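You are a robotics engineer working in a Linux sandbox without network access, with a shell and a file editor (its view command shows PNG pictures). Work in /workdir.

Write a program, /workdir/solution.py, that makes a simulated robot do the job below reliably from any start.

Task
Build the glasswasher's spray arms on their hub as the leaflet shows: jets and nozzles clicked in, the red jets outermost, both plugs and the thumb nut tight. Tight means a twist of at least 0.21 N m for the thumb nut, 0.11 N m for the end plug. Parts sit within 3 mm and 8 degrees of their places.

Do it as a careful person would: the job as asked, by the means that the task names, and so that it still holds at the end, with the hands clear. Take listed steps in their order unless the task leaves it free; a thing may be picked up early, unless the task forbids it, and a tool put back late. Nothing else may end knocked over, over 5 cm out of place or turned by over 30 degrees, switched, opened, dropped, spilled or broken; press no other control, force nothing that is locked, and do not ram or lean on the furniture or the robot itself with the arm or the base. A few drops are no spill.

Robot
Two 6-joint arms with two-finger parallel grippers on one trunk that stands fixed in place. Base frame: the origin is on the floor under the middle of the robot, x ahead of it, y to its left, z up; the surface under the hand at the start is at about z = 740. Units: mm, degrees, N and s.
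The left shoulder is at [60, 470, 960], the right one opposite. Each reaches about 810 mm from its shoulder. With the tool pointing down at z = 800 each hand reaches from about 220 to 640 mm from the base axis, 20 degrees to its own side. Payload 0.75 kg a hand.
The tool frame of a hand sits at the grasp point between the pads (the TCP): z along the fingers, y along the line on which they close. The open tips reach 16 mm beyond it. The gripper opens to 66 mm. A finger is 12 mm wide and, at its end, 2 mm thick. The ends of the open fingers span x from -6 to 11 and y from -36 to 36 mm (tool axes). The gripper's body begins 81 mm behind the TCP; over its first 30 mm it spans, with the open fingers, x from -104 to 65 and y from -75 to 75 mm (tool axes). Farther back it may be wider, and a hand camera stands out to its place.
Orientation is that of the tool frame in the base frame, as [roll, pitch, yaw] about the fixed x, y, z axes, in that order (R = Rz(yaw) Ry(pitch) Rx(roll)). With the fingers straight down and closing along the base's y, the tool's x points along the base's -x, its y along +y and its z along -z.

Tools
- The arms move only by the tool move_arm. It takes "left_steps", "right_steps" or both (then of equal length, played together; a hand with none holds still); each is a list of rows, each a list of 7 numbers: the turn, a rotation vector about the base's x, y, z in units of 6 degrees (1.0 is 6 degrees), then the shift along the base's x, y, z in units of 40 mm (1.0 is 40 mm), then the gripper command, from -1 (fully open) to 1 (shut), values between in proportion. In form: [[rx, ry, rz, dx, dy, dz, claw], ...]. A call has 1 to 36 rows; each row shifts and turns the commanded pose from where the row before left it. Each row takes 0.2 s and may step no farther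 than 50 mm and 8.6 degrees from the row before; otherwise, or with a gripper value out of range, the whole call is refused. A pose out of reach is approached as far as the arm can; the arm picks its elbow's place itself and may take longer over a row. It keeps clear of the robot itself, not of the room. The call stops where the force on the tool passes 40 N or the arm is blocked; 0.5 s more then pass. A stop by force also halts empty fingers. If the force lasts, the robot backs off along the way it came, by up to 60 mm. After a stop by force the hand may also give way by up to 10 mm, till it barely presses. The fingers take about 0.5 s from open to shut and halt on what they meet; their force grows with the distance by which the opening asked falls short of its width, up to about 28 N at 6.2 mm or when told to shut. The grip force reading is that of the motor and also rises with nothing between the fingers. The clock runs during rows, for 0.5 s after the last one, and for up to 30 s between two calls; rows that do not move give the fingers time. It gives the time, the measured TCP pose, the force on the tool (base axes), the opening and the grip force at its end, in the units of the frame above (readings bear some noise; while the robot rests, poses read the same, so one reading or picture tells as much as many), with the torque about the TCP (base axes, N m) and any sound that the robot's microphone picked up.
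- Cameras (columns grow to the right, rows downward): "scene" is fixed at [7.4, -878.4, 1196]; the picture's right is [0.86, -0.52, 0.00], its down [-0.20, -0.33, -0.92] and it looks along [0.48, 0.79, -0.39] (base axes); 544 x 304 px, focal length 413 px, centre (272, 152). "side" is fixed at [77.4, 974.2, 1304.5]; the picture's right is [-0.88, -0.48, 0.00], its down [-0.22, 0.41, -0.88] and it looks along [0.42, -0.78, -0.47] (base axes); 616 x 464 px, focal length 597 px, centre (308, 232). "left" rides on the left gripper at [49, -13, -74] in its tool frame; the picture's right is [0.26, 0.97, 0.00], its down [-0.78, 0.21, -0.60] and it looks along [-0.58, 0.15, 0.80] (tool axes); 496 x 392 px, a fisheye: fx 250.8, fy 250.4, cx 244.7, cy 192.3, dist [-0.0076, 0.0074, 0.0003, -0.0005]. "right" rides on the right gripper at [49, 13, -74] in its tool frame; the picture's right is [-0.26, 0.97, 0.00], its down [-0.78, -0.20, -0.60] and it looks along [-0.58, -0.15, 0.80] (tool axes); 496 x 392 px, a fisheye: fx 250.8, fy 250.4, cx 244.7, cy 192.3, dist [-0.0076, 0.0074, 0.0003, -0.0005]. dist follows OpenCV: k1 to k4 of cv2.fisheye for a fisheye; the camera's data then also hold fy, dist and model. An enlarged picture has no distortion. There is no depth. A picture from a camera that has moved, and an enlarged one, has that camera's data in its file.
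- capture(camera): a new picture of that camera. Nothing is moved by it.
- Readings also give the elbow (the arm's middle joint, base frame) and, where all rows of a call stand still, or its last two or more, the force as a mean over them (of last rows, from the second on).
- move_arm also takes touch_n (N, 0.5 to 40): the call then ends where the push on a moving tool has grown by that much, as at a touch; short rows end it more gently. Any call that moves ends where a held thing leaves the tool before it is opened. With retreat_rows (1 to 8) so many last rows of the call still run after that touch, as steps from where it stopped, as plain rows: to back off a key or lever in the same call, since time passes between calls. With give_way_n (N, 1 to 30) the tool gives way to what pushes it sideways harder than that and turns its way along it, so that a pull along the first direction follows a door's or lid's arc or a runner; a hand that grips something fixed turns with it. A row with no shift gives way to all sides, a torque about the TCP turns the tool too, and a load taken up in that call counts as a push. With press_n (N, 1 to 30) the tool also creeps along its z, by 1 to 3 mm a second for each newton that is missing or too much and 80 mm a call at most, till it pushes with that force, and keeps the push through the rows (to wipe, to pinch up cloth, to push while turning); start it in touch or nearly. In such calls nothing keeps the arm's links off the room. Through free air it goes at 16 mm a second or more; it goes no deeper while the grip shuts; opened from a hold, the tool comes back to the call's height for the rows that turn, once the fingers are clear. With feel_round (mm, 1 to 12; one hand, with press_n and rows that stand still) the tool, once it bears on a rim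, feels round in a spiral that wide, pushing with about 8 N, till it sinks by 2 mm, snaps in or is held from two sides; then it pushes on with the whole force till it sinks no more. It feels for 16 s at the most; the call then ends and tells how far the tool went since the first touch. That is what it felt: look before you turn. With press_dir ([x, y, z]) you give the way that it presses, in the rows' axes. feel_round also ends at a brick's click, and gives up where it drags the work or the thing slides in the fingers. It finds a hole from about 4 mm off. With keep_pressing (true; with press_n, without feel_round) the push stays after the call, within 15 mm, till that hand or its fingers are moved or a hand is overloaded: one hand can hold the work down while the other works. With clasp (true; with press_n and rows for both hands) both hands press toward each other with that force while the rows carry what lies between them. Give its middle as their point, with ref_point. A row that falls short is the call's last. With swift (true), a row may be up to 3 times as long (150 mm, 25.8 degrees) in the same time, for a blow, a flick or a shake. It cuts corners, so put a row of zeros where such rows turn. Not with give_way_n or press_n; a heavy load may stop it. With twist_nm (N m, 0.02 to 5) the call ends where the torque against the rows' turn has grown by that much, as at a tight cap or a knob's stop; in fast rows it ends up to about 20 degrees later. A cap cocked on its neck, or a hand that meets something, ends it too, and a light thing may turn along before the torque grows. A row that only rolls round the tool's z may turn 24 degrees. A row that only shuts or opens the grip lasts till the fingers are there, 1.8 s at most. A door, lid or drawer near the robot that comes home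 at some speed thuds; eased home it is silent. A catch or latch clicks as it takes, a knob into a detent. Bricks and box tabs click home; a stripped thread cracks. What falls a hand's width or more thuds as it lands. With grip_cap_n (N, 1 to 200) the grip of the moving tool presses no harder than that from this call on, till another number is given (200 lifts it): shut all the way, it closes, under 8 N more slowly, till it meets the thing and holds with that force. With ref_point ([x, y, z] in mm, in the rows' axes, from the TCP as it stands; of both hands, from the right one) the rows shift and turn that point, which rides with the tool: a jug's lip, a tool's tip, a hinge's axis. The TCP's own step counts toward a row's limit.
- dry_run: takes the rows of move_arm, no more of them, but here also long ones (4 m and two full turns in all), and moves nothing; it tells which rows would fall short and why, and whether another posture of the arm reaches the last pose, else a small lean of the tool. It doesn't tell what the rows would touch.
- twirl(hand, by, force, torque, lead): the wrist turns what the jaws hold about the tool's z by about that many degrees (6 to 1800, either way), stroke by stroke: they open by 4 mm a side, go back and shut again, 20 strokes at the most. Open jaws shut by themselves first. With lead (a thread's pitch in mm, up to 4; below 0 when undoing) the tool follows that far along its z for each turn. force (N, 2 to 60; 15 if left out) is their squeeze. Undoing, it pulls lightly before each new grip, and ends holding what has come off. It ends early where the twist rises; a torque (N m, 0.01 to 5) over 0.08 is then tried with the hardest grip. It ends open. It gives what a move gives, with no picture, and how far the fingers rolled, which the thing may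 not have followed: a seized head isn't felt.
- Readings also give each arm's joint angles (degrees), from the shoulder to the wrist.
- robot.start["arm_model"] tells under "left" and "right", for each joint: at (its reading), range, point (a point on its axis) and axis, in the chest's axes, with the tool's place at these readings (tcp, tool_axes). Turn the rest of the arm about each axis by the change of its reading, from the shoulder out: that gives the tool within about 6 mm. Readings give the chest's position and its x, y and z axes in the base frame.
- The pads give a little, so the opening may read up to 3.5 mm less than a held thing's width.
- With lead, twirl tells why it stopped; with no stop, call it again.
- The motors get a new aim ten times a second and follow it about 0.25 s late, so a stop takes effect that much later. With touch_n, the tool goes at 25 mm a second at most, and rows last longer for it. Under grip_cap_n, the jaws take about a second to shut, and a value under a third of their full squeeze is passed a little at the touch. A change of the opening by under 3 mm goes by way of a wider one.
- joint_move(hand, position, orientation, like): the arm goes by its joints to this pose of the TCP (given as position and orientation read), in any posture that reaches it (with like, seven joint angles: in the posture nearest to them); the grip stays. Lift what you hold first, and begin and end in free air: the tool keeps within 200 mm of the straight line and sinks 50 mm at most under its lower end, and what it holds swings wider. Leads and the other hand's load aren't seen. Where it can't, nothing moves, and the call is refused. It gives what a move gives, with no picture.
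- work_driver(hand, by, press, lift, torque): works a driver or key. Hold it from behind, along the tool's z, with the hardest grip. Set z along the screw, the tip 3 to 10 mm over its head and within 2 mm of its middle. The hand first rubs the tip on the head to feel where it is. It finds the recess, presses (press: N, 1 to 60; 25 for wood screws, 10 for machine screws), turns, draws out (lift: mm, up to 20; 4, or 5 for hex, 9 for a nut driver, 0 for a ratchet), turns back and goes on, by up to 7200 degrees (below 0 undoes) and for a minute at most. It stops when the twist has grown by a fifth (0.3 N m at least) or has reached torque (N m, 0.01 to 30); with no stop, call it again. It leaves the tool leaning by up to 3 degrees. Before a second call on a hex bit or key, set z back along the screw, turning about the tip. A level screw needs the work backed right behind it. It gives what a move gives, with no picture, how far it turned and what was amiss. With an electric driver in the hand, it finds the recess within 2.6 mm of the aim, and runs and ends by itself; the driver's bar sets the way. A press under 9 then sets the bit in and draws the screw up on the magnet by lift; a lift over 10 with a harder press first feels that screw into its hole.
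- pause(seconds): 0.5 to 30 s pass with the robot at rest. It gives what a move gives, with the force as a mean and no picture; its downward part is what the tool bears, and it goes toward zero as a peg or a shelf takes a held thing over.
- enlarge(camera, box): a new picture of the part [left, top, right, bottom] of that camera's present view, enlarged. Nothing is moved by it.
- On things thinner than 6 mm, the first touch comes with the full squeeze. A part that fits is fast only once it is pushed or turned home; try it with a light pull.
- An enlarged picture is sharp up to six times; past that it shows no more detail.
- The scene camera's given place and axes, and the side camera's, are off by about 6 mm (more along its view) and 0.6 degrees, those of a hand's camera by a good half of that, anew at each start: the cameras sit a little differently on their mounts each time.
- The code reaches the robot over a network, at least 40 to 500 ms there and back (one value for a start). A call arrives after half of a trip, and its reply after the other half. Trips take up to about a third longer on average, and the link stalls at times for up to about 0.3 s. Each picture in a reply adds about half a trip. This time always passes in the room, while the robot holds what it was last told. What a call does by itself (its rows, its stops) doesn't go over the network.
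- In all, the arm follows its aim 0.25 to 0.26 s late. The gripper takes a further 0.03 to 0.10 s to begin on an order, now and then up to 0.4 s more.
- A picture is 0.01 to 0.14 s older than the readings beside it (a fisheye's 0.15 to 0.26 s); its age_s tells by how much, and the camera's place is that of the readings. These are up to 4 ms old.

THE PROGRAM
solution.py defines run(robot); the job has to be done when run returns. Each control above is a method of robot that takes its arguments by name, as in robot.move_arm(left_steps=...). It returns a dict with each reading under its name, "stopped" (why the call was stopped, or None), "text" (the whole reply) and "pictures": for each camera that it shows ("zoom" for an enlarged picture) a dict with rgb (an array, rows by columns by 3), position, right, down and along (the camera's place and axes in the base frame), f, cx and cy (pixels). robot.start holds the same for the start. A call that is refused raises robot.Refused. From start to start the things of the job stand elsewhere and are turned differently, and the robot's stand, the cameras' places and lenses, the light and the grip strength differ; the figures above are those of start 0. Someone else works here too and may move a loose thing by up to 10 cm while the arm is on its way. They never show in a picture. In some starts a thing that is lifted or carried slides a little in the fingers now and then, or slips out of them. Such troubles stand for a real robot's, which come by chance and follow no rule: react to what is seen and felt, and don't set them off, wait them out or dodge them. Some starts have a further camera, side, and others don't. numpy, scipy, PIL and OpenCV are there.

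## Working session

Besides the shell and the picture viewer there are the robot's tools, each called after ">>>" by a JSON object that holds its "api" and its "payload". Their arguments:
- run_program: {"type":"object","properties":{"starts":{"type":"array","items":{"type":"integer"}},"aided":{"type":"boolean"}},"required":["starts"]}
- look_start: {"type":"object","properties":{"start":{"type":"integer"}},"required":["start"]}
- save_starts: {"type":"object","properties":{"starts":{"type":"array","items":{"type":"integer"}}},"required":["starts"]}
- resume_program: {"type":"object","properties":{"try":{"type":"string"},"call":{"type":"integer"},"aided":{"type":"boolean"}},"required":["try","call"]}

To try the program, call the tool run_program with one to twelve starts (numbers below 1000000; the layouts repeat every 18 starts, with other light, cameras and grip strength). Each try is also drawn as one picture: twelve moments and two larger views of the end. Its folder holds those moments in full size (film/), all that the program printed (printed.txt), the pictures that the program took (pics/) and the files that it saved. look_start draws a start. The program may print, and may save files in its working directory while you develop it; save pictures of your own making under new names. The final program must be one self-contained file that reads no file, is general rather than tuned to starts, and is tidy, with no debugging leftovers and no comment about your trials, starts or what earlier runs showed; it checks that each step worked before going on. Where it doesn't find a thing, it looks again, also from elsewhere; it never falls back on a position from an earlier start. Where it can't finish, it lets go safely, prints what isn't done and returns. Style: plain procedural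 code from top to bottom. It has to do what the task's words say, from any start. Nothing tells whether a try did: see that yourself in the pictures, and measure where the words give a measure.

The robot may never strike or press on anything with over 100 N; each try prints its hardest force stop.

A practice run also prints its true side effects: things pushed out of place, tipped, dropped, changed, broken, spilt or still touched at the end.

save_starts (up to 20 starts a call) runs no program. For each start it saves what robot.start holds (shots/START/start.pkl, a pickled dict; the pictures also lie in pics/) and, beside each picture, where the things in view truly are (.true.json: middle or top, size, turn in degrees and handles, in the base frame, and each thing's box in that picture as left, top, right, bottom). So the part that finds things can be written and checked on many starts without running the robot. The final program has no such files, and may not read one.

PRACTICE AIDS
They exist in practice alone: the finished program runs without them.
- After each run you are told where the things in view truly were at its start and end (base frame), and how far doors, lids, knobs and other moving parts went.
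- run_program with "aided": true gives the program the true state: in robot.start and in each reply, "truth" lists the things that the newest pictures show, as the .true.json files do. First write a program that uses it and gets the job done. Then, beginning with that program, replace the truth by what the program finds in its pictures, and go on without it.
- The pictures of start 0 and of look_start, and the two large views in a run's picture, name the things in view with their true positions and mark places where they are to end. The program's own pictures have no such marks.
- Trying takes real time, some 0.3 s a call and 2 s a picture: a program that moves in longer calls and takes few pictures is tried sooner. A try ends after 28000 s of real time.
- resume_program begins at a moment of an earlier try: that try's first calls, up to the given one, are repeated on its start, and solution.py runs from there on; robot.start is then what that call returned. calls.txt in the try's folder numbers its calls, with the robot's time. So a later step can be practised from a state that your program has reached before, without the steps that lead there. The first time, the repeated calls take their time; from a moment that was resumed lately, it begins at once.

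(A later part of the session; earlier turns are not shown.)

```bash
cd /workdir; cat dev/src/a_base.py
```

```text
"""Builds the glasswasher's spray arms on their hub, in the order of the leaflet."""
from types import SimpleNamespace as Record

import cv2
import numpy as np
from scipy.fft import fft2, ifft2
from scipy.ndimage import gaussian_filter1d
from scipy.sparse import coo_matrix
from scipy.sparse.csgraph import dijkstra
from scipy.spatial import cKDTree
from scipy.spatial.transform import Rotation

HANDS = ("left", "right")
TABLE = 740.0
UP = np.array([0.0, 0.0, 1.0])
world = Record()


# ---------------------------------------------------------------- geometry

def turn(vector):
    """Rotation matrices of rotation vectors given in degrees."""
    vector = np.asarray(vector, float)
    return Rotation.from_rotvec(vector.reshape(-1, 3), degrees=True).as_matrix().reshape(vector.shape + (3,))


def turn_of(matrix):
    return Rotation.from_matrix(matrix).as_rotvec(degrees=True)


def about(axis, degrees):
    """Rotation matrices about the x (0), y (1) or z (2) axis."""
    angle = np.radians(degrees)
    matrix = np.zeros(np.shape(angle) + (3, 3))
    i, j = (axis + 1) % 3, (axis + 2) % 3
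    matrix[..., axis, axis] = 1
    matrix[..., i, i] = matrix[..., j, j] = np.cos(angle)
    matrix[..., j, i] = np.sin(angle)
    matrix[..., i, j] = -np.sin(angle)
    return matrix


def norm(vector):
    return np.sqrt((np.asarray(vector, float) ** 2).sum(-1))


def unit(vector):
    return vector / (norm(vector)[..., None] + 1e-12)


def apply(matrix, vector):
    return (matrix @ np.asarray(vector, float)[..., None])[..., 0]


def inverse(matrix):
    return np.swapaxes(matrix, -1, -2)


def wrap(degrees, period=360):
    return (degrees + period / 2) % period - period / 2


def bearing(vector):
    return np.degrees(np.arctan2(vector[..., 1], vector[..., 0]))


def angle_between(first, second):
    return np.degrees(np.arccos(np.clip((first * second).sum(-1), -1, 1)))


def tilt_of(direction):
    return angle_between(direction, UP)


def heading(degrees):
    return about(2, degrees)[..., 0]


def grid(*axes):
    """All combinations of the given values, one to a row."""
    return np.stack(np.meshgrid(*axes, indexing="ij"), -1).reshape(-1, len(axes)).astype(float)


# ---------------------------------------------------------------- kinematics

UPPER_ARM, FOREARM, HAND_LENGTH = 305.94, 300.0, 200.0
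FINGERTIP = np.array([2.9, 0.0, 16.4])
STIFFNESS = np.array([1.2, 2.5, 2.4, 1.0, 1.0, 0.35])  # N m for each degree
FINGERS_DOWN = np.diag([-1.0, 1.0, -1.0])
JOINT_LOW = np.array([-150, -60, 15, -165, 9, -168.0])
JOINT_HIGH = np.array([150, 81, 150, 165, 121, 168.0])
COMMAND_RANGE = (JOINT_LOW - 5, JOINT_HIGH + [5, -0.5, 5, 5, 4, 5])


def tool_axes(yaw, lean=0.0, roll=0.0):
    """The tool faces yaw, its fingers reach out that way by lean, and it is rolled sideways."""
    return about(2, yaw) @ about(0, roll) @ about(1, -np.asarray(lean)) @ FINGERS_DOWN


def elbow_and_wrist(hand, joints):
    swing, upper, fore = about(2, joints[..., 0]), joints[..., 1], joints[..., 1] + joints[..., 2]
    elbow = hand.shoulder + UPPER_ARM * (swing @ about(1, upper))[..., 2]
    return elbow, elbow + FOREARM * (swing @ about(1, fore))[..., 2]


def pose_of(hand, joints):
    axes = (about(2, joints[..., 0]) @ about(1, joints[..., 1] + joints[..., 2]) @ about(2, joints[..., 3])
            @ about(1, joints[..., 4]) @ about(2, joints[..., 5]))
    return elbow_and_wrist(hand, joints)[1] + HAND_LENGTH * axes[..., 2], axes


def joints_of(hand, place, axes):
    wrist = place - HAND_LENGTH * axes[..., 2] - hand.shoulder
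    cosine = (norm(wrist) ** 2 - UPPER_ARM ** 2 - FOREARM ** 2) / (2 * UPPER_ARM * FOREARM)
    bend = np.arccos(np.clip(cosine, -1, 1))
    lift = (np.arctan2(norm(wrist[..., :2]), wrist[..., 2])
            - np.arctan2(FOREARM * np.sin(bend), UPPER_ARM + FOREARM * np.cos(bend)))
    rest = inverse(about(2, bearing(wrist)) @ about(1, np.degrees(lift + bend))) @ axes
    return np.degrees(np.stack([np.radians(bearing(wrist)), lift, bend,
                                np.arctan2(rest[..., 1, 2], rest[..., 0, 2]),
                                np.radians(tilt_of(rest[..., 2])),
                                np.arctan2(rest[..., 2, 1], -rest[..., 2, 0])], -1))


def joint_margin(hand, joints):
    """Degrees by which true joint angles stay inside the arm's useful range."""
    read = joints - hand.offset
    return np.minimum(read - JOINT_LOW, JOINT_HIGH - read).min(-1)


# ---------------------------------------------------------------- robot calls

def call(name, **arguments):
    reply = getattr(world.robot, name)(**arguments)
    if "left_position" in reply:
        world.reading = reply
    world.heard += " " + str(reply.get("heard", ""))
    debug_call(name, arguments, reply)  #DBG
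    return reply


def reading(hand, name):
    return world.reading[hand.name + "_" + name]


def read_pose(hand):
    angles = reading(hand, "orientation")
    return np.array(reading(hand, "position")), Rotation.from_euler("xyz", angles, degrees=True).as_matrix()


def true_joints(hand):
    return joints_of(hand, *read_pose(hand)) + hand.offset


def true_pose(hand):
    return pose_of(hand, true_joints(hand))


def camera_axes(picture):
    return Rotation.from_matrix(np.c_[picture["right"], picture["down"], picture["along"]]).as_matrix()


def set_up(robot):
    world.robot, world.reading, world.hands, world.heard = robot, robot.start, [], ""
    world.hub, world.loose, world.fitted, world.done, world.missed = None, [], {}, set(), []
    for name in HANDS:
        shoulder = np.add(robot.start["arm_model"][name]["point"][1], robot.start["chest position"])
        hand = Record(name=name, side=np.sign(shoulder[1]), shoulder=shoulder.round(), offset=np.zeros(6),
                      opening=66.0, span=0.0, held=None, bias=np.zeros(6), failures=[])
        place, axes = read_pose(hand)
        picture = robot.start["pictures"][name]
        hand.given_mount = (axes.T @ (picture["position"] - place), axes.T @ camera_axes(picture))
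        hand.mount = hand.given_mount
        hand.lens = lens_of(picture)
        hand.command = joints_of(hand, place, axes)
        world.hands.append(hand)


# ---------------------------------------------------------------- motion

def sag_and_friction(joints):
    """How far each joint hangs below its aim, and how far it trails it, in degrees."""
    sag = np.zeros(joints.shape) + [0, 0.62, 0.57, 0, -0.18, 0]
    sag[..., 1] += 0.9 * np.sin(np.radians(joints[..., 1]))
    friction = np.zeros(joints.shape) + [0.25, 0, 0.5, 0.19, 0.15, 0.33]
    friction[..., 1] = 0.58 * sag[..., 1]
    return sag, friction


def rows_for(hand, commands):
    places, axes = pose_of(hand, np.vstack([hand.command, commands]))
    claw = np.full((len(commands), 1), np.clip(1 - hand.opening / 33, -1, 1))
    return np.hstack([turn_of(axes[1:] @ inverse(axes[:-1])) / 6, np.diff(places, axis=0) / 40, claw]).tolist()


def play(moves, **options):
    """Sends (hand, commanded joints) pairs of equal length as rows; False if the move was stopped."""
    for first in range(0, len(moves[0][1]), 36):
        rows = {hand.name + "_steps": rows_for(hand, path[first:first + 36]) for hand, path in moves}
        reply = call("move_arm", **rows, **options)
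        for hand, path in moves:
            hand.command = path[first:first + 36][-1]
            debug_lag(hand, reply, options)  #DBG
        if reply["stopped"]:
            for hand, _ in moves:
                anchor(hand)
            return False
    return True


def path_lengths(hand, path):
    """Distance along a joint path, in which a degree of turn counts as 5.5 mm."""
    places, axes = pose_of(hand, path)
    steps = np.maximum(norm(np.diff(places, axis=0)), 5.5 * norm(turn_of(axes[1:] @ inverse(axes[:-1]))))
    return np.r_[0, np.cumsum(steps + 1e-6)]


def along(path, lengths, at):
    return np.stack([np.interp(at, lengths, column) for column in path.T], -1)


def give_under(hand, joints, force):
    """By how many degrees the aim has to lie beyond each soft joint for the fingertips to exert a force."""
    places, axes = pose_of(hand, joints + 0.01 * np.vstack([np.zeros(6), np.eye(6)]))
    tips = places + axes @ FINGERTIP
    return (tips[1:] - tips[0]) @ force / np.radians(10) / STIFFNESS


def paced(hand, waypoints, speed, force):
    """Commands, one to a row, that lead through true joint angles with an easy start and end."""
    path = np.vstack([true_joints(hand), waypoints]) - hand.offset
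    path = along(path, np.arange(len(path)), np.linspace(0, len(path) - 1, 6 * len(path)))
    lengths = path_lengths(hand, path)
    for count in range(1, 400):
        steps = np.minimum(speed, np.minimum(np.arange(1, count + 1) * 10.0, np.arange(count, 0, -1) * 7.0 - 3))
        if steps.sum() >= lengths[-1]:
            break
    path = along(path, lengths, np.r_[0, np.cumsum(steps)] / steps.sum() * lengths[-1])
    sag, friction = sag_and_friction(path[1:])
    sag += hand.bias - give_under(hand, path[len(path) // 2], force)
    commands, lead = path[1:] - sag, np.clip((hand.command - path[0] + sag[0]) / friction[0], -1, 1)
    for row, change in enumerate(np.diff(path, axis=0)):
        lead = np.clip(lead + change / 0.12, -1, 1)
        commands[row] += lead * friction[row]
    return commands


def within_rows(hand, commands):
    """Keeps the commands inside the joints' range and splits any step that is longer than a row may be."""
    path = np.vstack([hand.command, np.clip(commands, *COMMAND_RANGE)])
    while True:
        pieces = np.ceil(np.diff(path_lengths(hand, path)) / 45).astype(int)
        if pieces.max() == 1:
            return path[1:]
        path = np.vstack([path[:1]] + [np.linspace(a, b, n + 1)[1:] for a, b, n in zip(path[:-1], path[1:], pieces)])


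def follow(moves, speed=40.0, rest=0, force=np.zeros(3), **options):
    """Leads each hand through its true joint angles at so many mm a row, then rests so many rows."""
    paths = [within_rows(hand, paced(hand, waypoints, speed, force)) for hand, waypoints in moves]
    count = max(map(len, paths)) + rest
    return play([(hand, path[np.minimum(np.arange(count), len(path) - 1)]) for (hand, _), path in zip(moves, paths)],
                **options)


def anchor(hand):
    """Makes the commanded pose known again, by setting it where the hand rests or, if that is refused, a little higher."""
    read = joints_of(hand, *read_pose(hand))
    for lift in (0, 1, 3, 8):
        hand.command = np.clip(read - sag_and_friction(read)[0], *COMMAND_RANGE) + lift * np.array([0, -1.5, 1.5, 0, 0, 0])
        place, axes = pose_of(hand, hand.command)
        try:
            call("joint_move", hand=hand.name, position=place.tolist(), like=list(reading(hand, "joint angles")),
                 orientation=Rotation.from_matrix(axes).as_euler("xyz", degrees=True).tolist())
            return
        except world.robot.Refused:
            log("ANCHOR REFUSED", traceback.format_exc()[-100:])  #DBG
            hand.command = read


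# ---------------------------------------------------------------- cameras

def lens_of(picture):
    height, width = picture["rgb"].shape[:2]
    fisheye = picture.get("model") == "fisheye"
    return Record(focal=np.array([picture["f"], picture.get("fy", picture["f"])]), size=np.array([width, height]),
                  middle=np.array([picture["cx"], picture["cy"]]), dist=picture["dist"] if fisheye else None)


def distortion(lens, angle):
    return 1 + sum(k * angle ** (2 * i + 2) for i, k in enumerate(lens.dist))


def to_pixels(lens, points):
    """Pixels of points given in the camera's axes."""
    if lens.dist is None:
        return lens.middle + lens.focal * points[..., :2] / np.maximum(points[..., 2:], 1e-3)
    radius = norm(points[..., :2]) + 1e-9
    angle = np.arctan2(radius, points[..., 2])
    return lens.middle + lens.focal * points[..., :2] * (angle * distortion(lens, angle) / radius)[..., None]


def to_rays(lens, pixels):
    flat = (pixels - lens.middle) / lens.focal
    if lens.dist is None:
        return unit(np.concatenate([flat, np.ones(flat.shape[:-1] + (1,))], -1))
    angle = radius = norm(flat)[..., None] + 1e-9
    for _ in range(3):
        angle = radius / distortion(lens, angle)
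    return np.concatenate([np.sin(angle) * flat / radius, np.cos(angle)], -1)


def camera_pose(hand, place, axes):
    return place + apply(axes, hand.mount[0]), axes @ hand.mount[1]


def locate_view(view):
    view.tool = pose_of(view.hand, view.joints + view.hand.offset)
    view.place, view.axes = camera_pose(view.hand, *view.tool)


def project(view, points):
    return to_pixels(view.lens, (points - view.place) @ view.axes)


def rays(view, pixels):
    return to_rays(view.lens, np.asarray(pixels, float)) @ view.axes.T


def take_view(hand, box=None):
    """A picture of the hand's camera, enlarged if a box is given, with the camera's true pose."""
    if box is None:
        reply = call("capture", camera=hand.name)
    else:
        reply = call("enlarge", camera=hand.name, box=[float(value) for value in box])
    picture = next(iter(reply["pictures"].values()))
    axes = camera_axes(picture) @ hand.given_mount[1].T
    view = Record(hand=hand, rgb=picture["rgb"], lens=lens_of(picture), opening=reading(hand, "opening"),
                  joints=joints_of(hand, picture["position"] - axes @ hand.given_mount[0], axes))
    locate_view(view)
    debug_view(view, reply)  #DBG
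    return view


# ---------------------------------------------------------------- the gripper

FINGER = [(16.4, -2.1, 7.9, 0.1, 1.7), (-24, -16.5, 16, 4, 19.5), (-45, -24, 27, 6, 26), (-81, -30, 28, 0, 30)]


def finger_sections(opening, margin=0.0):
    """Corners of both fingers' cross-sections in the tool's axes, by finger and section."""
    return np.array([[[(x, side * (opening / 2 + y), z + margin) for x in (back - margin, front + margin)
                       for y in (inner - margin, outer + margin)] for z, back, front, inner, outer in FINGER]
                     for side in (-1, 1)])


def clear_of_fingers(view, margin):
    """A mask of the picture without the lens's dark rim, the gripper and so many mm round the fingers."""
    width, height = view.lens.size
    lines = to_rays(view.lens, grid(np.arange(1, height, 4), np.arange(1, width, 4))[:, ::-1])
    clear = (lines[:, 2] > 0.52) & (lines @ view.hand.mount[1][2] > 0.34)
    mask = cv2.resize(np.uint8(255) * clear.reshape(-1, (width + 2) // 4), (width, height), interpolation=cv2.INTER_NEAREST)
    mask[:3], mask[-3:], mask[:, :3], mask[:, -3:] = 0, 0, 0, 0
    for finger in finger_sections(view.opening, margin):
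        for corners in np.hstack([finger[:-1], finger[1:]]):
            points = corners[:, None] + np.linspace(0, 1, 9)[:, None, None, None] * (corners - corners[:, None])
            local = (points.reshape(-1, 3) - view.hand.mount[0]) @ view.hand.mount[1]
            pixels = np.clip(to_pixels(view.lens, local[local[:, 2] > 1]), -2e4, 2e4)
            cv2.fillConvexPoly(mask, cv2.convexHull(pixels.round().astype(np.int32)), 0)
    return mask
```

```bash
cd /workdir; cat dev/src/d_things.py dev/src/g_act.py dev/src/h_moves.py
```

```text
# ---------------------------------------------------------------- the things of the job

def block(length, width, corner, low, high, wall=1e3):
    """A rounded box for keeping clear of; with a wall it is hollow."""
    return length / 2, width / 2, corner, low, high, wall


def drum(radius, low, high, wall=1e3):
    return block(2 * radius, 2 * radius, radius, low, high, wall)


def shape_of(solids, blocks, **more):
    blocks = np.array(blocks, float)
    height, spread = blocks[:, 4].max(), (norm(blocks[:, :2] - blocks[:, 2:3]) + blocks[:, 2]).max()
    return Record(**{"solids": solids, "blocks": blocks, "height": height, "middle": height / 2, "spread": spread,
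                     "reach": np.hypot(spread, height) + 1, "round": solids[0].round, "small": spread < 30, "hue": None,
                     "stem": 0.0, **more})


def stemmed(profile, hue, marks=(), smooth=()):
    """A jet, nozzle or plug: a head that the fingers hold, on a stem."""
    (radius, stem), (_, shoulder), height = profile[4], profile[5], profile[-1][1]
    return shape_of([lathe(profile, marks, 1.5, smooth)], [drum(profile[3][0], 0, stem), drum(radius, stem, height)],
                    profile=profile, hue=hue, stem=stem, width=2 * radius, band=(stem, shoulder))


def bush(profile, hue):
    radius, height = np.max(profile, 0)
    return shape_of([lathe(profile, step=2)], [drum(radius, 0, height)], profile=profile, hue=hue, width=2 * radius,
                    band=(0, height))


def spray_arm(length, width, end, height, slot, holes):
    corners = np.vstack([circle(width / 2), circle(end, length / 2 - end), circle(end, end - length / 2)])
    outline = cv2.convexHull(corners.astype(np.float32))[:, 0].astype(float)
    holes = [rectangle(*slot)] + [circle(radius, side * x) for x, radius in holes for side in (-1, 1)]
    return shape_of([prism(outline, 0, height, holes)], [block(length, width / 2 + end, end, 0, height),
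                                                         block(length / 3, width, 5, 0, height)],
                    width=width, band=(0, height))


def spindle(radius, flat):
    return np.clip(circle(radius, count=64), [-radius, -flat], [radius, flat])


def space(length, width, low, high):
    """A box that is only kept clear of."""
    return shape_of([prism(rectangle(9, 9), low, high)], [block(length, width, 0, low, high)])


def tray(length, width, floor, rim):
    return shape_of([prism(rectangle(length - 4, width - 4, 12), rim - 3, rim - 2, step=8, foot=False)],
                    [block(length, width, 12, 0, floor), block(length, width, 12, 0, rim, 5)])


JET = [(0, 0), (3.5, 0), (5, 3), (5, 8.5), (9, 8.5), (9, 19.6), (6, 22.8), (0, 22.8)]
NOZZLE = [(0, 0), (2.6, 0), (4, 2.8), (4, 7.9), (7, 7.9), (7, 18), (4, 21.1), (0, 21.1)]
PLUG = [(0, 0), (5.3, 0), (7.75, 2.5), (7.75, 10.1), (12.35, 10.1), (12.3, 29.5), (11, 32), (0, 32)]
SCREEN = [(18.6, 0), (58.4, 0), (58.4, 8.3), (55.25, 8.3), (55.25, 0.5), (23.6, 0.5), (23.6, 26), (18.6, 26)]
SHAPES = {
    "hub": shape_of([prism(rectangle(200, 140, 2), 0, 10), lathe([(0, 10), (18, 10), (18, 48), (15, 54), (0, 54)], step=2),
                     prism(spindle(10, 7.2), 54, 127, step=1.5), prism(spindle(8, 5.2), 127, 130, step=1.5, foot=False),
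                     lathe([(0, 130), (4, 130), (4, 151), (3, 152), (0, 152)], step=1.5)],
                    [block(200, 140, 2, 0, 10), drum(18, 10, 54), drum(10, 54, 130), drum(4, 130, 152)], middle=10),
    "table": shape_of([prism(rectangle(600, 1200), -1, 0, step=10, foot=False)], [block(600, 1200, 0, -40, 0)]),
    "ground": space(3000, 3000, -200, 0),
    "crossbar": space(260, 1260, 0, 110),
    "leaflet": space(330, 460, -100, 0),
    "round the plate": space(224, 164, 0, 1),
    "under the wash arm": space(400, 96, 0, 1),
    "under the rinse arm": space(76, 310, 0, 1),
    "boss": shape_of([lathe([(0, 10), (18, 10), (18, 48), (0, 48)])], [drum(18, 10, 54)], width=36, band=(16, 30)),
    "spot": shape_of([lathe([(0, 0), (4, 0), (4, 1), (0, 1)])], [drum(4, 0, 1)], width=0, band=(0, 1)),
    "mat tray": tray(384, 240, 8, 13),
    "steel tray": tray(326, 232, 4, 11),
    "rack": shape_of([prism(rectangle(140, 190, 5), 0, 10, step=6, foot=False)], [block(140, 190, 5, 0, 10)]),
    "scrap screen": shape_of([lathe(SCREEN, step=3), veil(rectangle(35, 7) + [38, -3.6])],
                             [drum(58.5, 0, 2), drum(58.5, 0, 8.3, 4), drum(23.6, 0, 26)], width=47.2, band=(6, 26)),
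    "bearing ring": bush([(10.5, 0), (20, 0), (20, 12), (11.5, 12), (10.5, 11)], None),
    "spacer sleeve": bush([(10.35, 0), (15, 0), (15, 26), (11.35, 26), (10.35, 25.2)], 143),
    "thrust washer": bush([(4.5, 0), (15, 0), (15, 8), (5.5, 8), (4.5, 7)], 25),
    "thumb nut": bush([(0, 0), (16, 0), (16, 16.7), (16, 18.7), (0, 20)], 42),
    "wash arm": spray_arm(360, 46, 17.5, 22, (20.8, 14.8), [(48, 5.8), (80, 5.8), (112, 5.8), (162, 8.4)]),
    "rinse arm": spray_arm(280, 36, 11, 16, (14.8, 20.8), [(60, 4.6), (115, 4.6)]),
    "end plug": stemmed(PLUG, "black", smooth=[5]),
    "blue jet": stemmed(JET, 221, [(3.15, 22.9)]),
    "red jet": stemmed(JET, 2, [(3.15, 22.9)]),
    "nozzle": stemmed(NOZZLE, 47, [(2.45, 21.2)]),
}
FLOORS = {"mat tray": 8, "steel tray": 4, "rack": 14, "hub": 11}

# The leaflet's steps: the part, the step whose part carries it (None: the hub), and its place and turn on that.
WASH_ARM, RINSE_ARM = 2, 12
ARM_PLAY = 4.5  # degrees by which an arm turns on the spindle
STEPS = ([("scrap screen", None, (0, 0, 12), 0), ("bearing ring", None, (0, 0, 54), 0), ("wash arm", None, (0, 0, 66), 0)]
         + [("end plug", WASH_ARM, (x, 0, 11.9), 0) for x in (-162, 162)]
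         + [("red jet", WASH_ARM, (x, 0, 13.5), 0) for x in (-112, 112)]
         + [("blue jet", WASH_ARM, (x, 0, 13.5), 0) for x in (-48, 48, -80, 80)]
         + [("spacer sleeve", None, (0, 0, 88), 0), ("rinse arm", None, (0, 0, 114), 90)]
         + [("nozzle", RINSE_ARM, (x, 0, 8.1), 0) for x in (-60, 60, -115, 115)]
         + [("thrust washer", None, (0, 0, 130), 0), ("thumb nut", None, (0, 0, 138), 0)])


def new_thing(kind, place, axes=np.eye(3)):
    return Record(kind=kind, shape=SHAPES[kind], place=np.array(place, float), axes=axes, proud=0.0, turned=0.0)


def posed(thing, place, axes):
    return Record(**{**vars(thing), "place": place, "axes": axes})


def move_to(thing, pose):
    thing.place, thing.axes = pose.place, pose.axes


def carrier_of(step):
    """What the step's part goes on: as it was seen if it is fitted, else where it is going to be."""
    under = STEPS[step][1]
    return world.hub if under is None else world.fitted.get(under) or seat_of(under)


def seat_of(step):
    (kind, _, place, yaw), carrier = STEPS[step], carrier_of(step)
    return new_thing(kind, carrier.place + carrier.axes @ place, carrier.axes @ about(2, yaw))


def loose_for(step):
    return [part for part in world.loose if part.kind == STEPS[step][0]]


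def middle_of(thing):
    return thing.place + thing.shape.middle * thing.axes[..., 2]


def box_distance(a, b):
    return np.hypot(np.maximum(a, 0), np.maximum(b, 0)) + np.minimum(np.maximum(a, b), 0)


def side_distance(box, local):
    """How far points in a thing's axes lie outside the plan of one of its blocks."""
    length, width, corner, _, _, wall = box
    flat = box_distance(np.abs(local[..., 0]) - length + corner, np.abs(local[..., 1]) - width + corner) - corner
    return np.maximum(flat, -wall - flat)


def distance_to(thing, points):
    """How far the points lie outside the thing's blocks; negative inside."""
    local = (points - thing.place) @ thing.axes
    return np.min([box_distance(side_distance(box, local), np.maximum(box[3] - local[..., 2], local[..., 2] - box[4]))
                   for box in thing.shape.blocks], 0)


def plan_distance(thing, points):
    """How far the points lie beside the thing, seen from above."""
    flat = (points[..., :2] - middle_of(thing)[:2]) @ about(2, bearing(thing.axes[:, 0]))[:2, :2]
    if thing.axes[2, 2] < 0.99 and thing.shape.round:
        return norm(flat) - max(thing.shape.spread, thing.shape.middle) - 2
    return np.min([side_distance(box, flat) for box in thing.shape.blocks], 0)


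def floor_height(points, floors):
    """The height of the table, or of the tray, rack or hub's plate on it, at the points."""
    heights = np.full(points.shape[:-1], TABLE)
    for thing in floors:
        heights[plan_distance(thing, points) < 0] = TABLE + FLOORS[thing.kind]
    return heights


def is_aloft(part):
    """Whether a part is up on the work and not on the table."""
    return middle_of(part)[2] > TABLE + 45


# ---------------------------------------------------------------- moving the hands

def park_joints(hand):
    return joints_of(hand, np.array([340, hand.side * 560, 980]), tool_axes(hand.side * 10, -10))


def lead(hand, joints):
    """Takes the hand through free air; False if the move was stopped or the hand didn't get there."""
    hand.bias = np.zeros(6)
    for _ in range(2):
        if not follow([(hand, route(hand, joints))], rest=1):
            return False
        if norm(true_pose(hand)[0] - pose_of(hand, joints)[0]) < 20:
            return True
        log("STUCK", hand.name, true_joints(hand), joints)  #DBG
        anchor(hand)
    return False


def park(hand):
    """Takes the hand to its own side; False if it doesn't get there."""
    return np.abs(true_joints(hand) - park_joints(hand)).max() < 8 or lead(hand, park_joints(hand))


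def travel(hand, place, axes):
    """Takes the hand to a pose with the other hand out of its way."""
    return park(next(other for other in world.hands if other is not hand)) and lead(hand, joints_of(hand, place, axes))


def glide(hand, place, axes, speed=12.0, **options):
    """A short straight move; False if it was stopped."""
    here, held = true_pose(hand)
    share = np.linspace(0, 1, int(norm(place - here) / 15) + 2)[1:, None]
    waypoints = joints_of(hand, here + share * (place - here), turn(share * turn_of(axes @ held.T)) @ held)
    done = follow([(hand, waypoints)], speed, **options)
    log("      glide", (true_pose(hand)[0] - place), "F", np.array(reading(hand, "force")), options.get("force", ""))  #DBG
    return done


def settle(hand, place, axes, tolerance, tries=4):
    """Glides to a pose in free air and corrects what sag and friction leave over; False if it doesn't get there."""
    for attempt in range(tries):
        if not glide(hand, place, axes):
            return False
        here, held = true_pose(hand)
        miss = norm((here + held @ FINGERTIP - place - axes @ FINGERTIP) * [1, 1, 0.4])
        hand.bias = np.clip(hand.bias + 0.45 * (true_joints(hand) - joints_of(hand, place, axes)), -1, 1)
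        if miss < tolerance + 0.15 * attempt:
            break
    if miss > tolerance + 2.5:
        log("UNSETTLED", miss)  #DBG
        anchor(hand)
    return miss <= tolerance + 2.5


def relax(hand):
    """Takes the strain out of the joints, so that the hand stays where it is when it lets go."""
    read = joints_of(hand, *read_pose(hand))
    play([(hand, within_rows(hand, np.linspace(hand.command, read - sag_and_friction(read)[0] - hand.bias / 2, 3)[1:]))])


def back_off(hand, distance=HOVER):
    place, axes = true_pose(hand)
    return glide(hand, place - distance * axes[:, 2], axes, 20, rest=1)


def set_jaws(hand, opening):
    hand.opening = float(np.clip(opening, 0, 66))
    play([(hand, np.tile(hand.command, (3, 1)))])


def is_gripped(hand):
    """Whether the opening of the shut fingers is that of the thing they reached for."""
    return -4.5 < reading(hand, "opening") - hand.span < 1


def held_pose(hand):
    place, axes = true_pose(hand)
    return posed(hand.held, place + axes @ hand.hold[0], axes @ hand.hold[1])


def note_hold(hand, thing, place, axes):
    """Notes how the thing sits in the tool when that has this pose."""
    hand.hold = (axes.T @ (thing.place - place), axes.T @ thing.axes)


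def tool_for(hand, place, axes):
    """The tool's pose that brings the held thing to this pose."""
    tool = axes @ hand.hold[1].T
    return place - tool @ hand.hold[0], tool


# ---------------------------------------------------------------- planning a part's way

NO_WAY = Record(cost=np.inf, goal=None)


def widened(thing, margin):
    """The area that a thing covers, with a margin."""
    blocks = thing.shape.blocks[:1] + [margin, margin, margin, 0, 0, 0]
    return Record(place=thing.place, axes=thing.axes, shape=shape_of(thing.shape.solids, blocks))


def intrudes(part, areas):
    points, radii = points_of(part)
    return any((plan_distance(area, points) < radii).any() for area in areas)


def staying(part):
    """The loose parts that are not moved to make room for this one: small ones make room for large ones."""
    return [other for other in world.loose if other is not part and (part.shape.small or not other.shape.small)]


def blockers(part, poses):
    """The small parts that have to be moved before a large one can take these poses."""
    areas = [] if part.shape.small else [widened(pose, 20) for pose in poses]
    return [other for other in world.loose if other.shape.small and intrudes(other, areas)]


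def room_at(points, things):
    """How far points on the table lie from the things, the hub, the trays' rims and the table's edge."""
    return np.min([plan_distance(thing, points) for thing in things + [world.hub]]
                  + [np.abs(plan_distance(tray, points) + 2) - 3 for tray in world.trays]
                  + [-plan_distance(world.table, points) - 10, distance_to(world.leaflet, points)], 0)


def waiting_poses(part, avoid, hands):
    """A few good poses, with their tolls, in which the part can wait within reach of all these hands."""
    places = grid(np.arange(280, 660, 10), np.arange(-700, 701, 10), [TABLE])
    places[:, 2] = floor_height(places, world.trays)
    unfit = places[:, 2] > TABLE + (6 if part.shape.hue == "black" else 10)  # the rack, and black on the dark mat
    room = np.where(unfit, 0, room_at(places, avoid + staying(part)))
    poses, tree = [], cKDTree(places[:, :2])
    for yaw in [0] if part.shape.round else range(0, 180, 15):
        spare, lines = room - part.shape.spread, [(places - hand.shoulder) * [1, 1, 0] for hand in hands]
        reach = [norm(line) for line in lines]
        if not part.shape.round:
            length = np.linspace(-1, 1, 25)[:, None] * (part.shape.spread - 10) * heading(yaw)
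            cells = tree.query((places[:, None] + length)[..., :2], distance_upper_bound=8)[1]
            spare = np.r_[room, 0][cells].min(1) - part.shape.width / 2
            reach = [60 + np.hypot(np.maximum(np.abs(line @ heading(yaw)) - 90, 0), line @ heading(yaw + 90)) for line in lines]
        tolls = np.maximum(np.max(reach, 0) - 570, 0) / 30 + norm(places - part.place) / (300 if len(hands) == 1 else 1500)
        tolls = np.where(spare > 3, tolls + 5 * np.exp(-spare / 8), np.inf)
        for _ in range(3 if part.shape.round else 1):
            if np.isfinite(tolls.min()):
                poses.append((tolls.min(), posed(part, places[tolls.argmin()], about(2, yaw))))
                tolls[norm(places - places[tolls.argmin()]) < 70] = np.inf
    poses = sorted(poses, key=lambda pose: pose[0])[:5]
    return poses + (lying_poses(poses[:2]) if part.axes[2, 2] < 0.5 else [])


def lying_poses(poses):
    """The part on its side, in all directions, at the places of these upright poses."""
    sides = about(2, np.arange(0, 360, 45)) @ about(1, 90)
    return [(toll, posed(pose, pose.place + pose.shape.spread * UP - pose.shape.middle * axes[:, 2], axes))
            for toll, pose in poses for axes in sides]


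def handle_of(thing):
    """Where a thing is pushed along: the hub by its boss, a part by a spot on its top."""
    if thing.kind == "hub":
        return new_thing("boss", thing.place)
    return new_thing("spot", thing.place + thing.shape.height * thing.axes[:, 2])


def swing_strain(hand, places):
    """A cost for drawing the hub to these places: the arm's first joint is too weak to draw it across the arm."""
    lever = np.cross(world.hub.place - hand.shoulder, unit((places - world.hub.place) * [1, 1, 0]))[..., 2]
    return 2 * (lever / 400) ** 6


def plan_slide(thing, place):
    """The best hand and grip for sliding a thing to a place; the hub is too heavy to follow by friction alone."""
    grips, best = grid(np.arange(-52.5, 53, 7.5), [0], np.arange(0, 360, 12), [0]), NO_WAY
    for hand in world.hands:
        worst = np.zeros(len(grips))
        for there in np.linspace(thing.place, place, 4):
            now = posed(thing, there, thing.axes)
            worst = np.maximum(worst, grip_costs(hand, handle_of(now), grips, obstacles(thing) + [now] * (thing is world.hub), 7, 25))
        if thing is world.hub:
            worst += swing_strain(hand, place) + 5 * np.cos(np.radians(grips[:, 2] - bearing(place - thing.place))) ** 4
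        if worst.min() < best.cost:
            best = Record(cost=worst.min(), part=thing, hand=hand, grip=grips[worst.argmin()], goal=now, slides=True)
    return best


def sliding_places(part):
    """Places to which a flat part can be slid."""
    points, radii = points_of(part)
    shifts = np.array([length * heading(way) for length in ((20, 60) if part.shape.round else (50, 90, 130))
                       for way in range(0, 360, 20)])
    gaps = room_at(points + np.linspace(0, 1, 14)[:, None, None, None] * shifts[:, None], staying(part)) - radii
    return part.place + shifts[(gaps > np.minimum(gaps[0] - 1, 10)).all((0, 2))]


def way_of(part, goal):
    return [posed(part, place, part.axes) for place in np.linspace(part.place, goal.place, 6)[1:]]


def plan_fetch(part, end, things, limit):
    """The cheapest slide under a limit that brings a part to where it can be gripped."""
    best = Record(cost=limit)
    for place in sliding_places(part):
        there = posed(part, place, part.axes)
        grips = best_grips(there, things, may_roll=True).costs
        rest = (4 + len(blockers(part, way_of(part, there)))
                + (min((grips + end.costs).min(), grips.min() + end.costs.min() + 9) if end else grips.min() + 2))
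        if rest < best.cost:
            leg = plan_slide(part, place)
            best = min(best, Record(**{**vars(leg), "cost": rest + leg.cost / 2}), key=lambda option: option.cost)
    return best if best.cost < limit else NO_WAY


def plan_way(part, seat, avoid):
    """The first leg of the cheapest way to the seat, or just out of the way if there is no seat.

    A leg keeps one grip; between two legs the part waits on the table.
    """
    def leg(first, second, goal, more):
        costs = first.costs + second.costs
        best = np.unravel_index(costs.argmin(), costs.shape)
        return Record(cost=costs[best] + more, part=part, hand=world.hands[best[0]], grip=first.grips[best], goal=goal,
                      slides=False)

    things = obstacles(part)
    start, end = best_grips(part, things, may_roll=True), seat and best_grips(seat, things, 3)
    legs = [NO_WAY, leg(start, end, seat, 0)] if seat else [NO_WAY]
    things = obstacles(*world.loose) + staying(part)
    if legs[-1].cost > 5 and np.isfinite(start.costs.min()):
        taker = world.hands[start.costs.min(1).argmin()]
        stops = [Record(toll=toll + len(blockers(part, [pose])), pose=pose, on=best_grips(pose, things),
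                        off=best_grips(pose, things, may_roll=True))
                 for hands in (world.hands, [taker]) for toll, pose in waiting_poses(part, avoid, hands)]
        onward = np.array([leg(stop.off, end, seat, 3).cost if seat else 0 for stop in stops])
        if seat:
            between = np.array([[leg(a.off, b.on, None, 3 + b.toll).cost for b in stops] for a in stops])
            onward = np.minimum(onward, (between + onward).min(-1, initial=np.inf))
        legs += [leg(start, stop.on, stop.pose, rest + stop.toll / 2) for stop, rest in zip(stops, onward)]
    best = min(legs, key=lambda option: option.cost)
    if best.cost > 7 and start.costs.min() > 3 and not part.shape.stem and part.axes[2, 2] > 0.9:
        best = min(best, plan_fetch(part, end, things, best.cost), key=lambda option: option.cost)
    if best.goal is not None and best.goal is not seat:
        poses = way_of(part, best.goal) if best.slides else [best.goal]
        for other in blockers(part, poses):
            return plan_way(other, None, avoid + [widened(pose, 22) for pose in poses])
    return best
```

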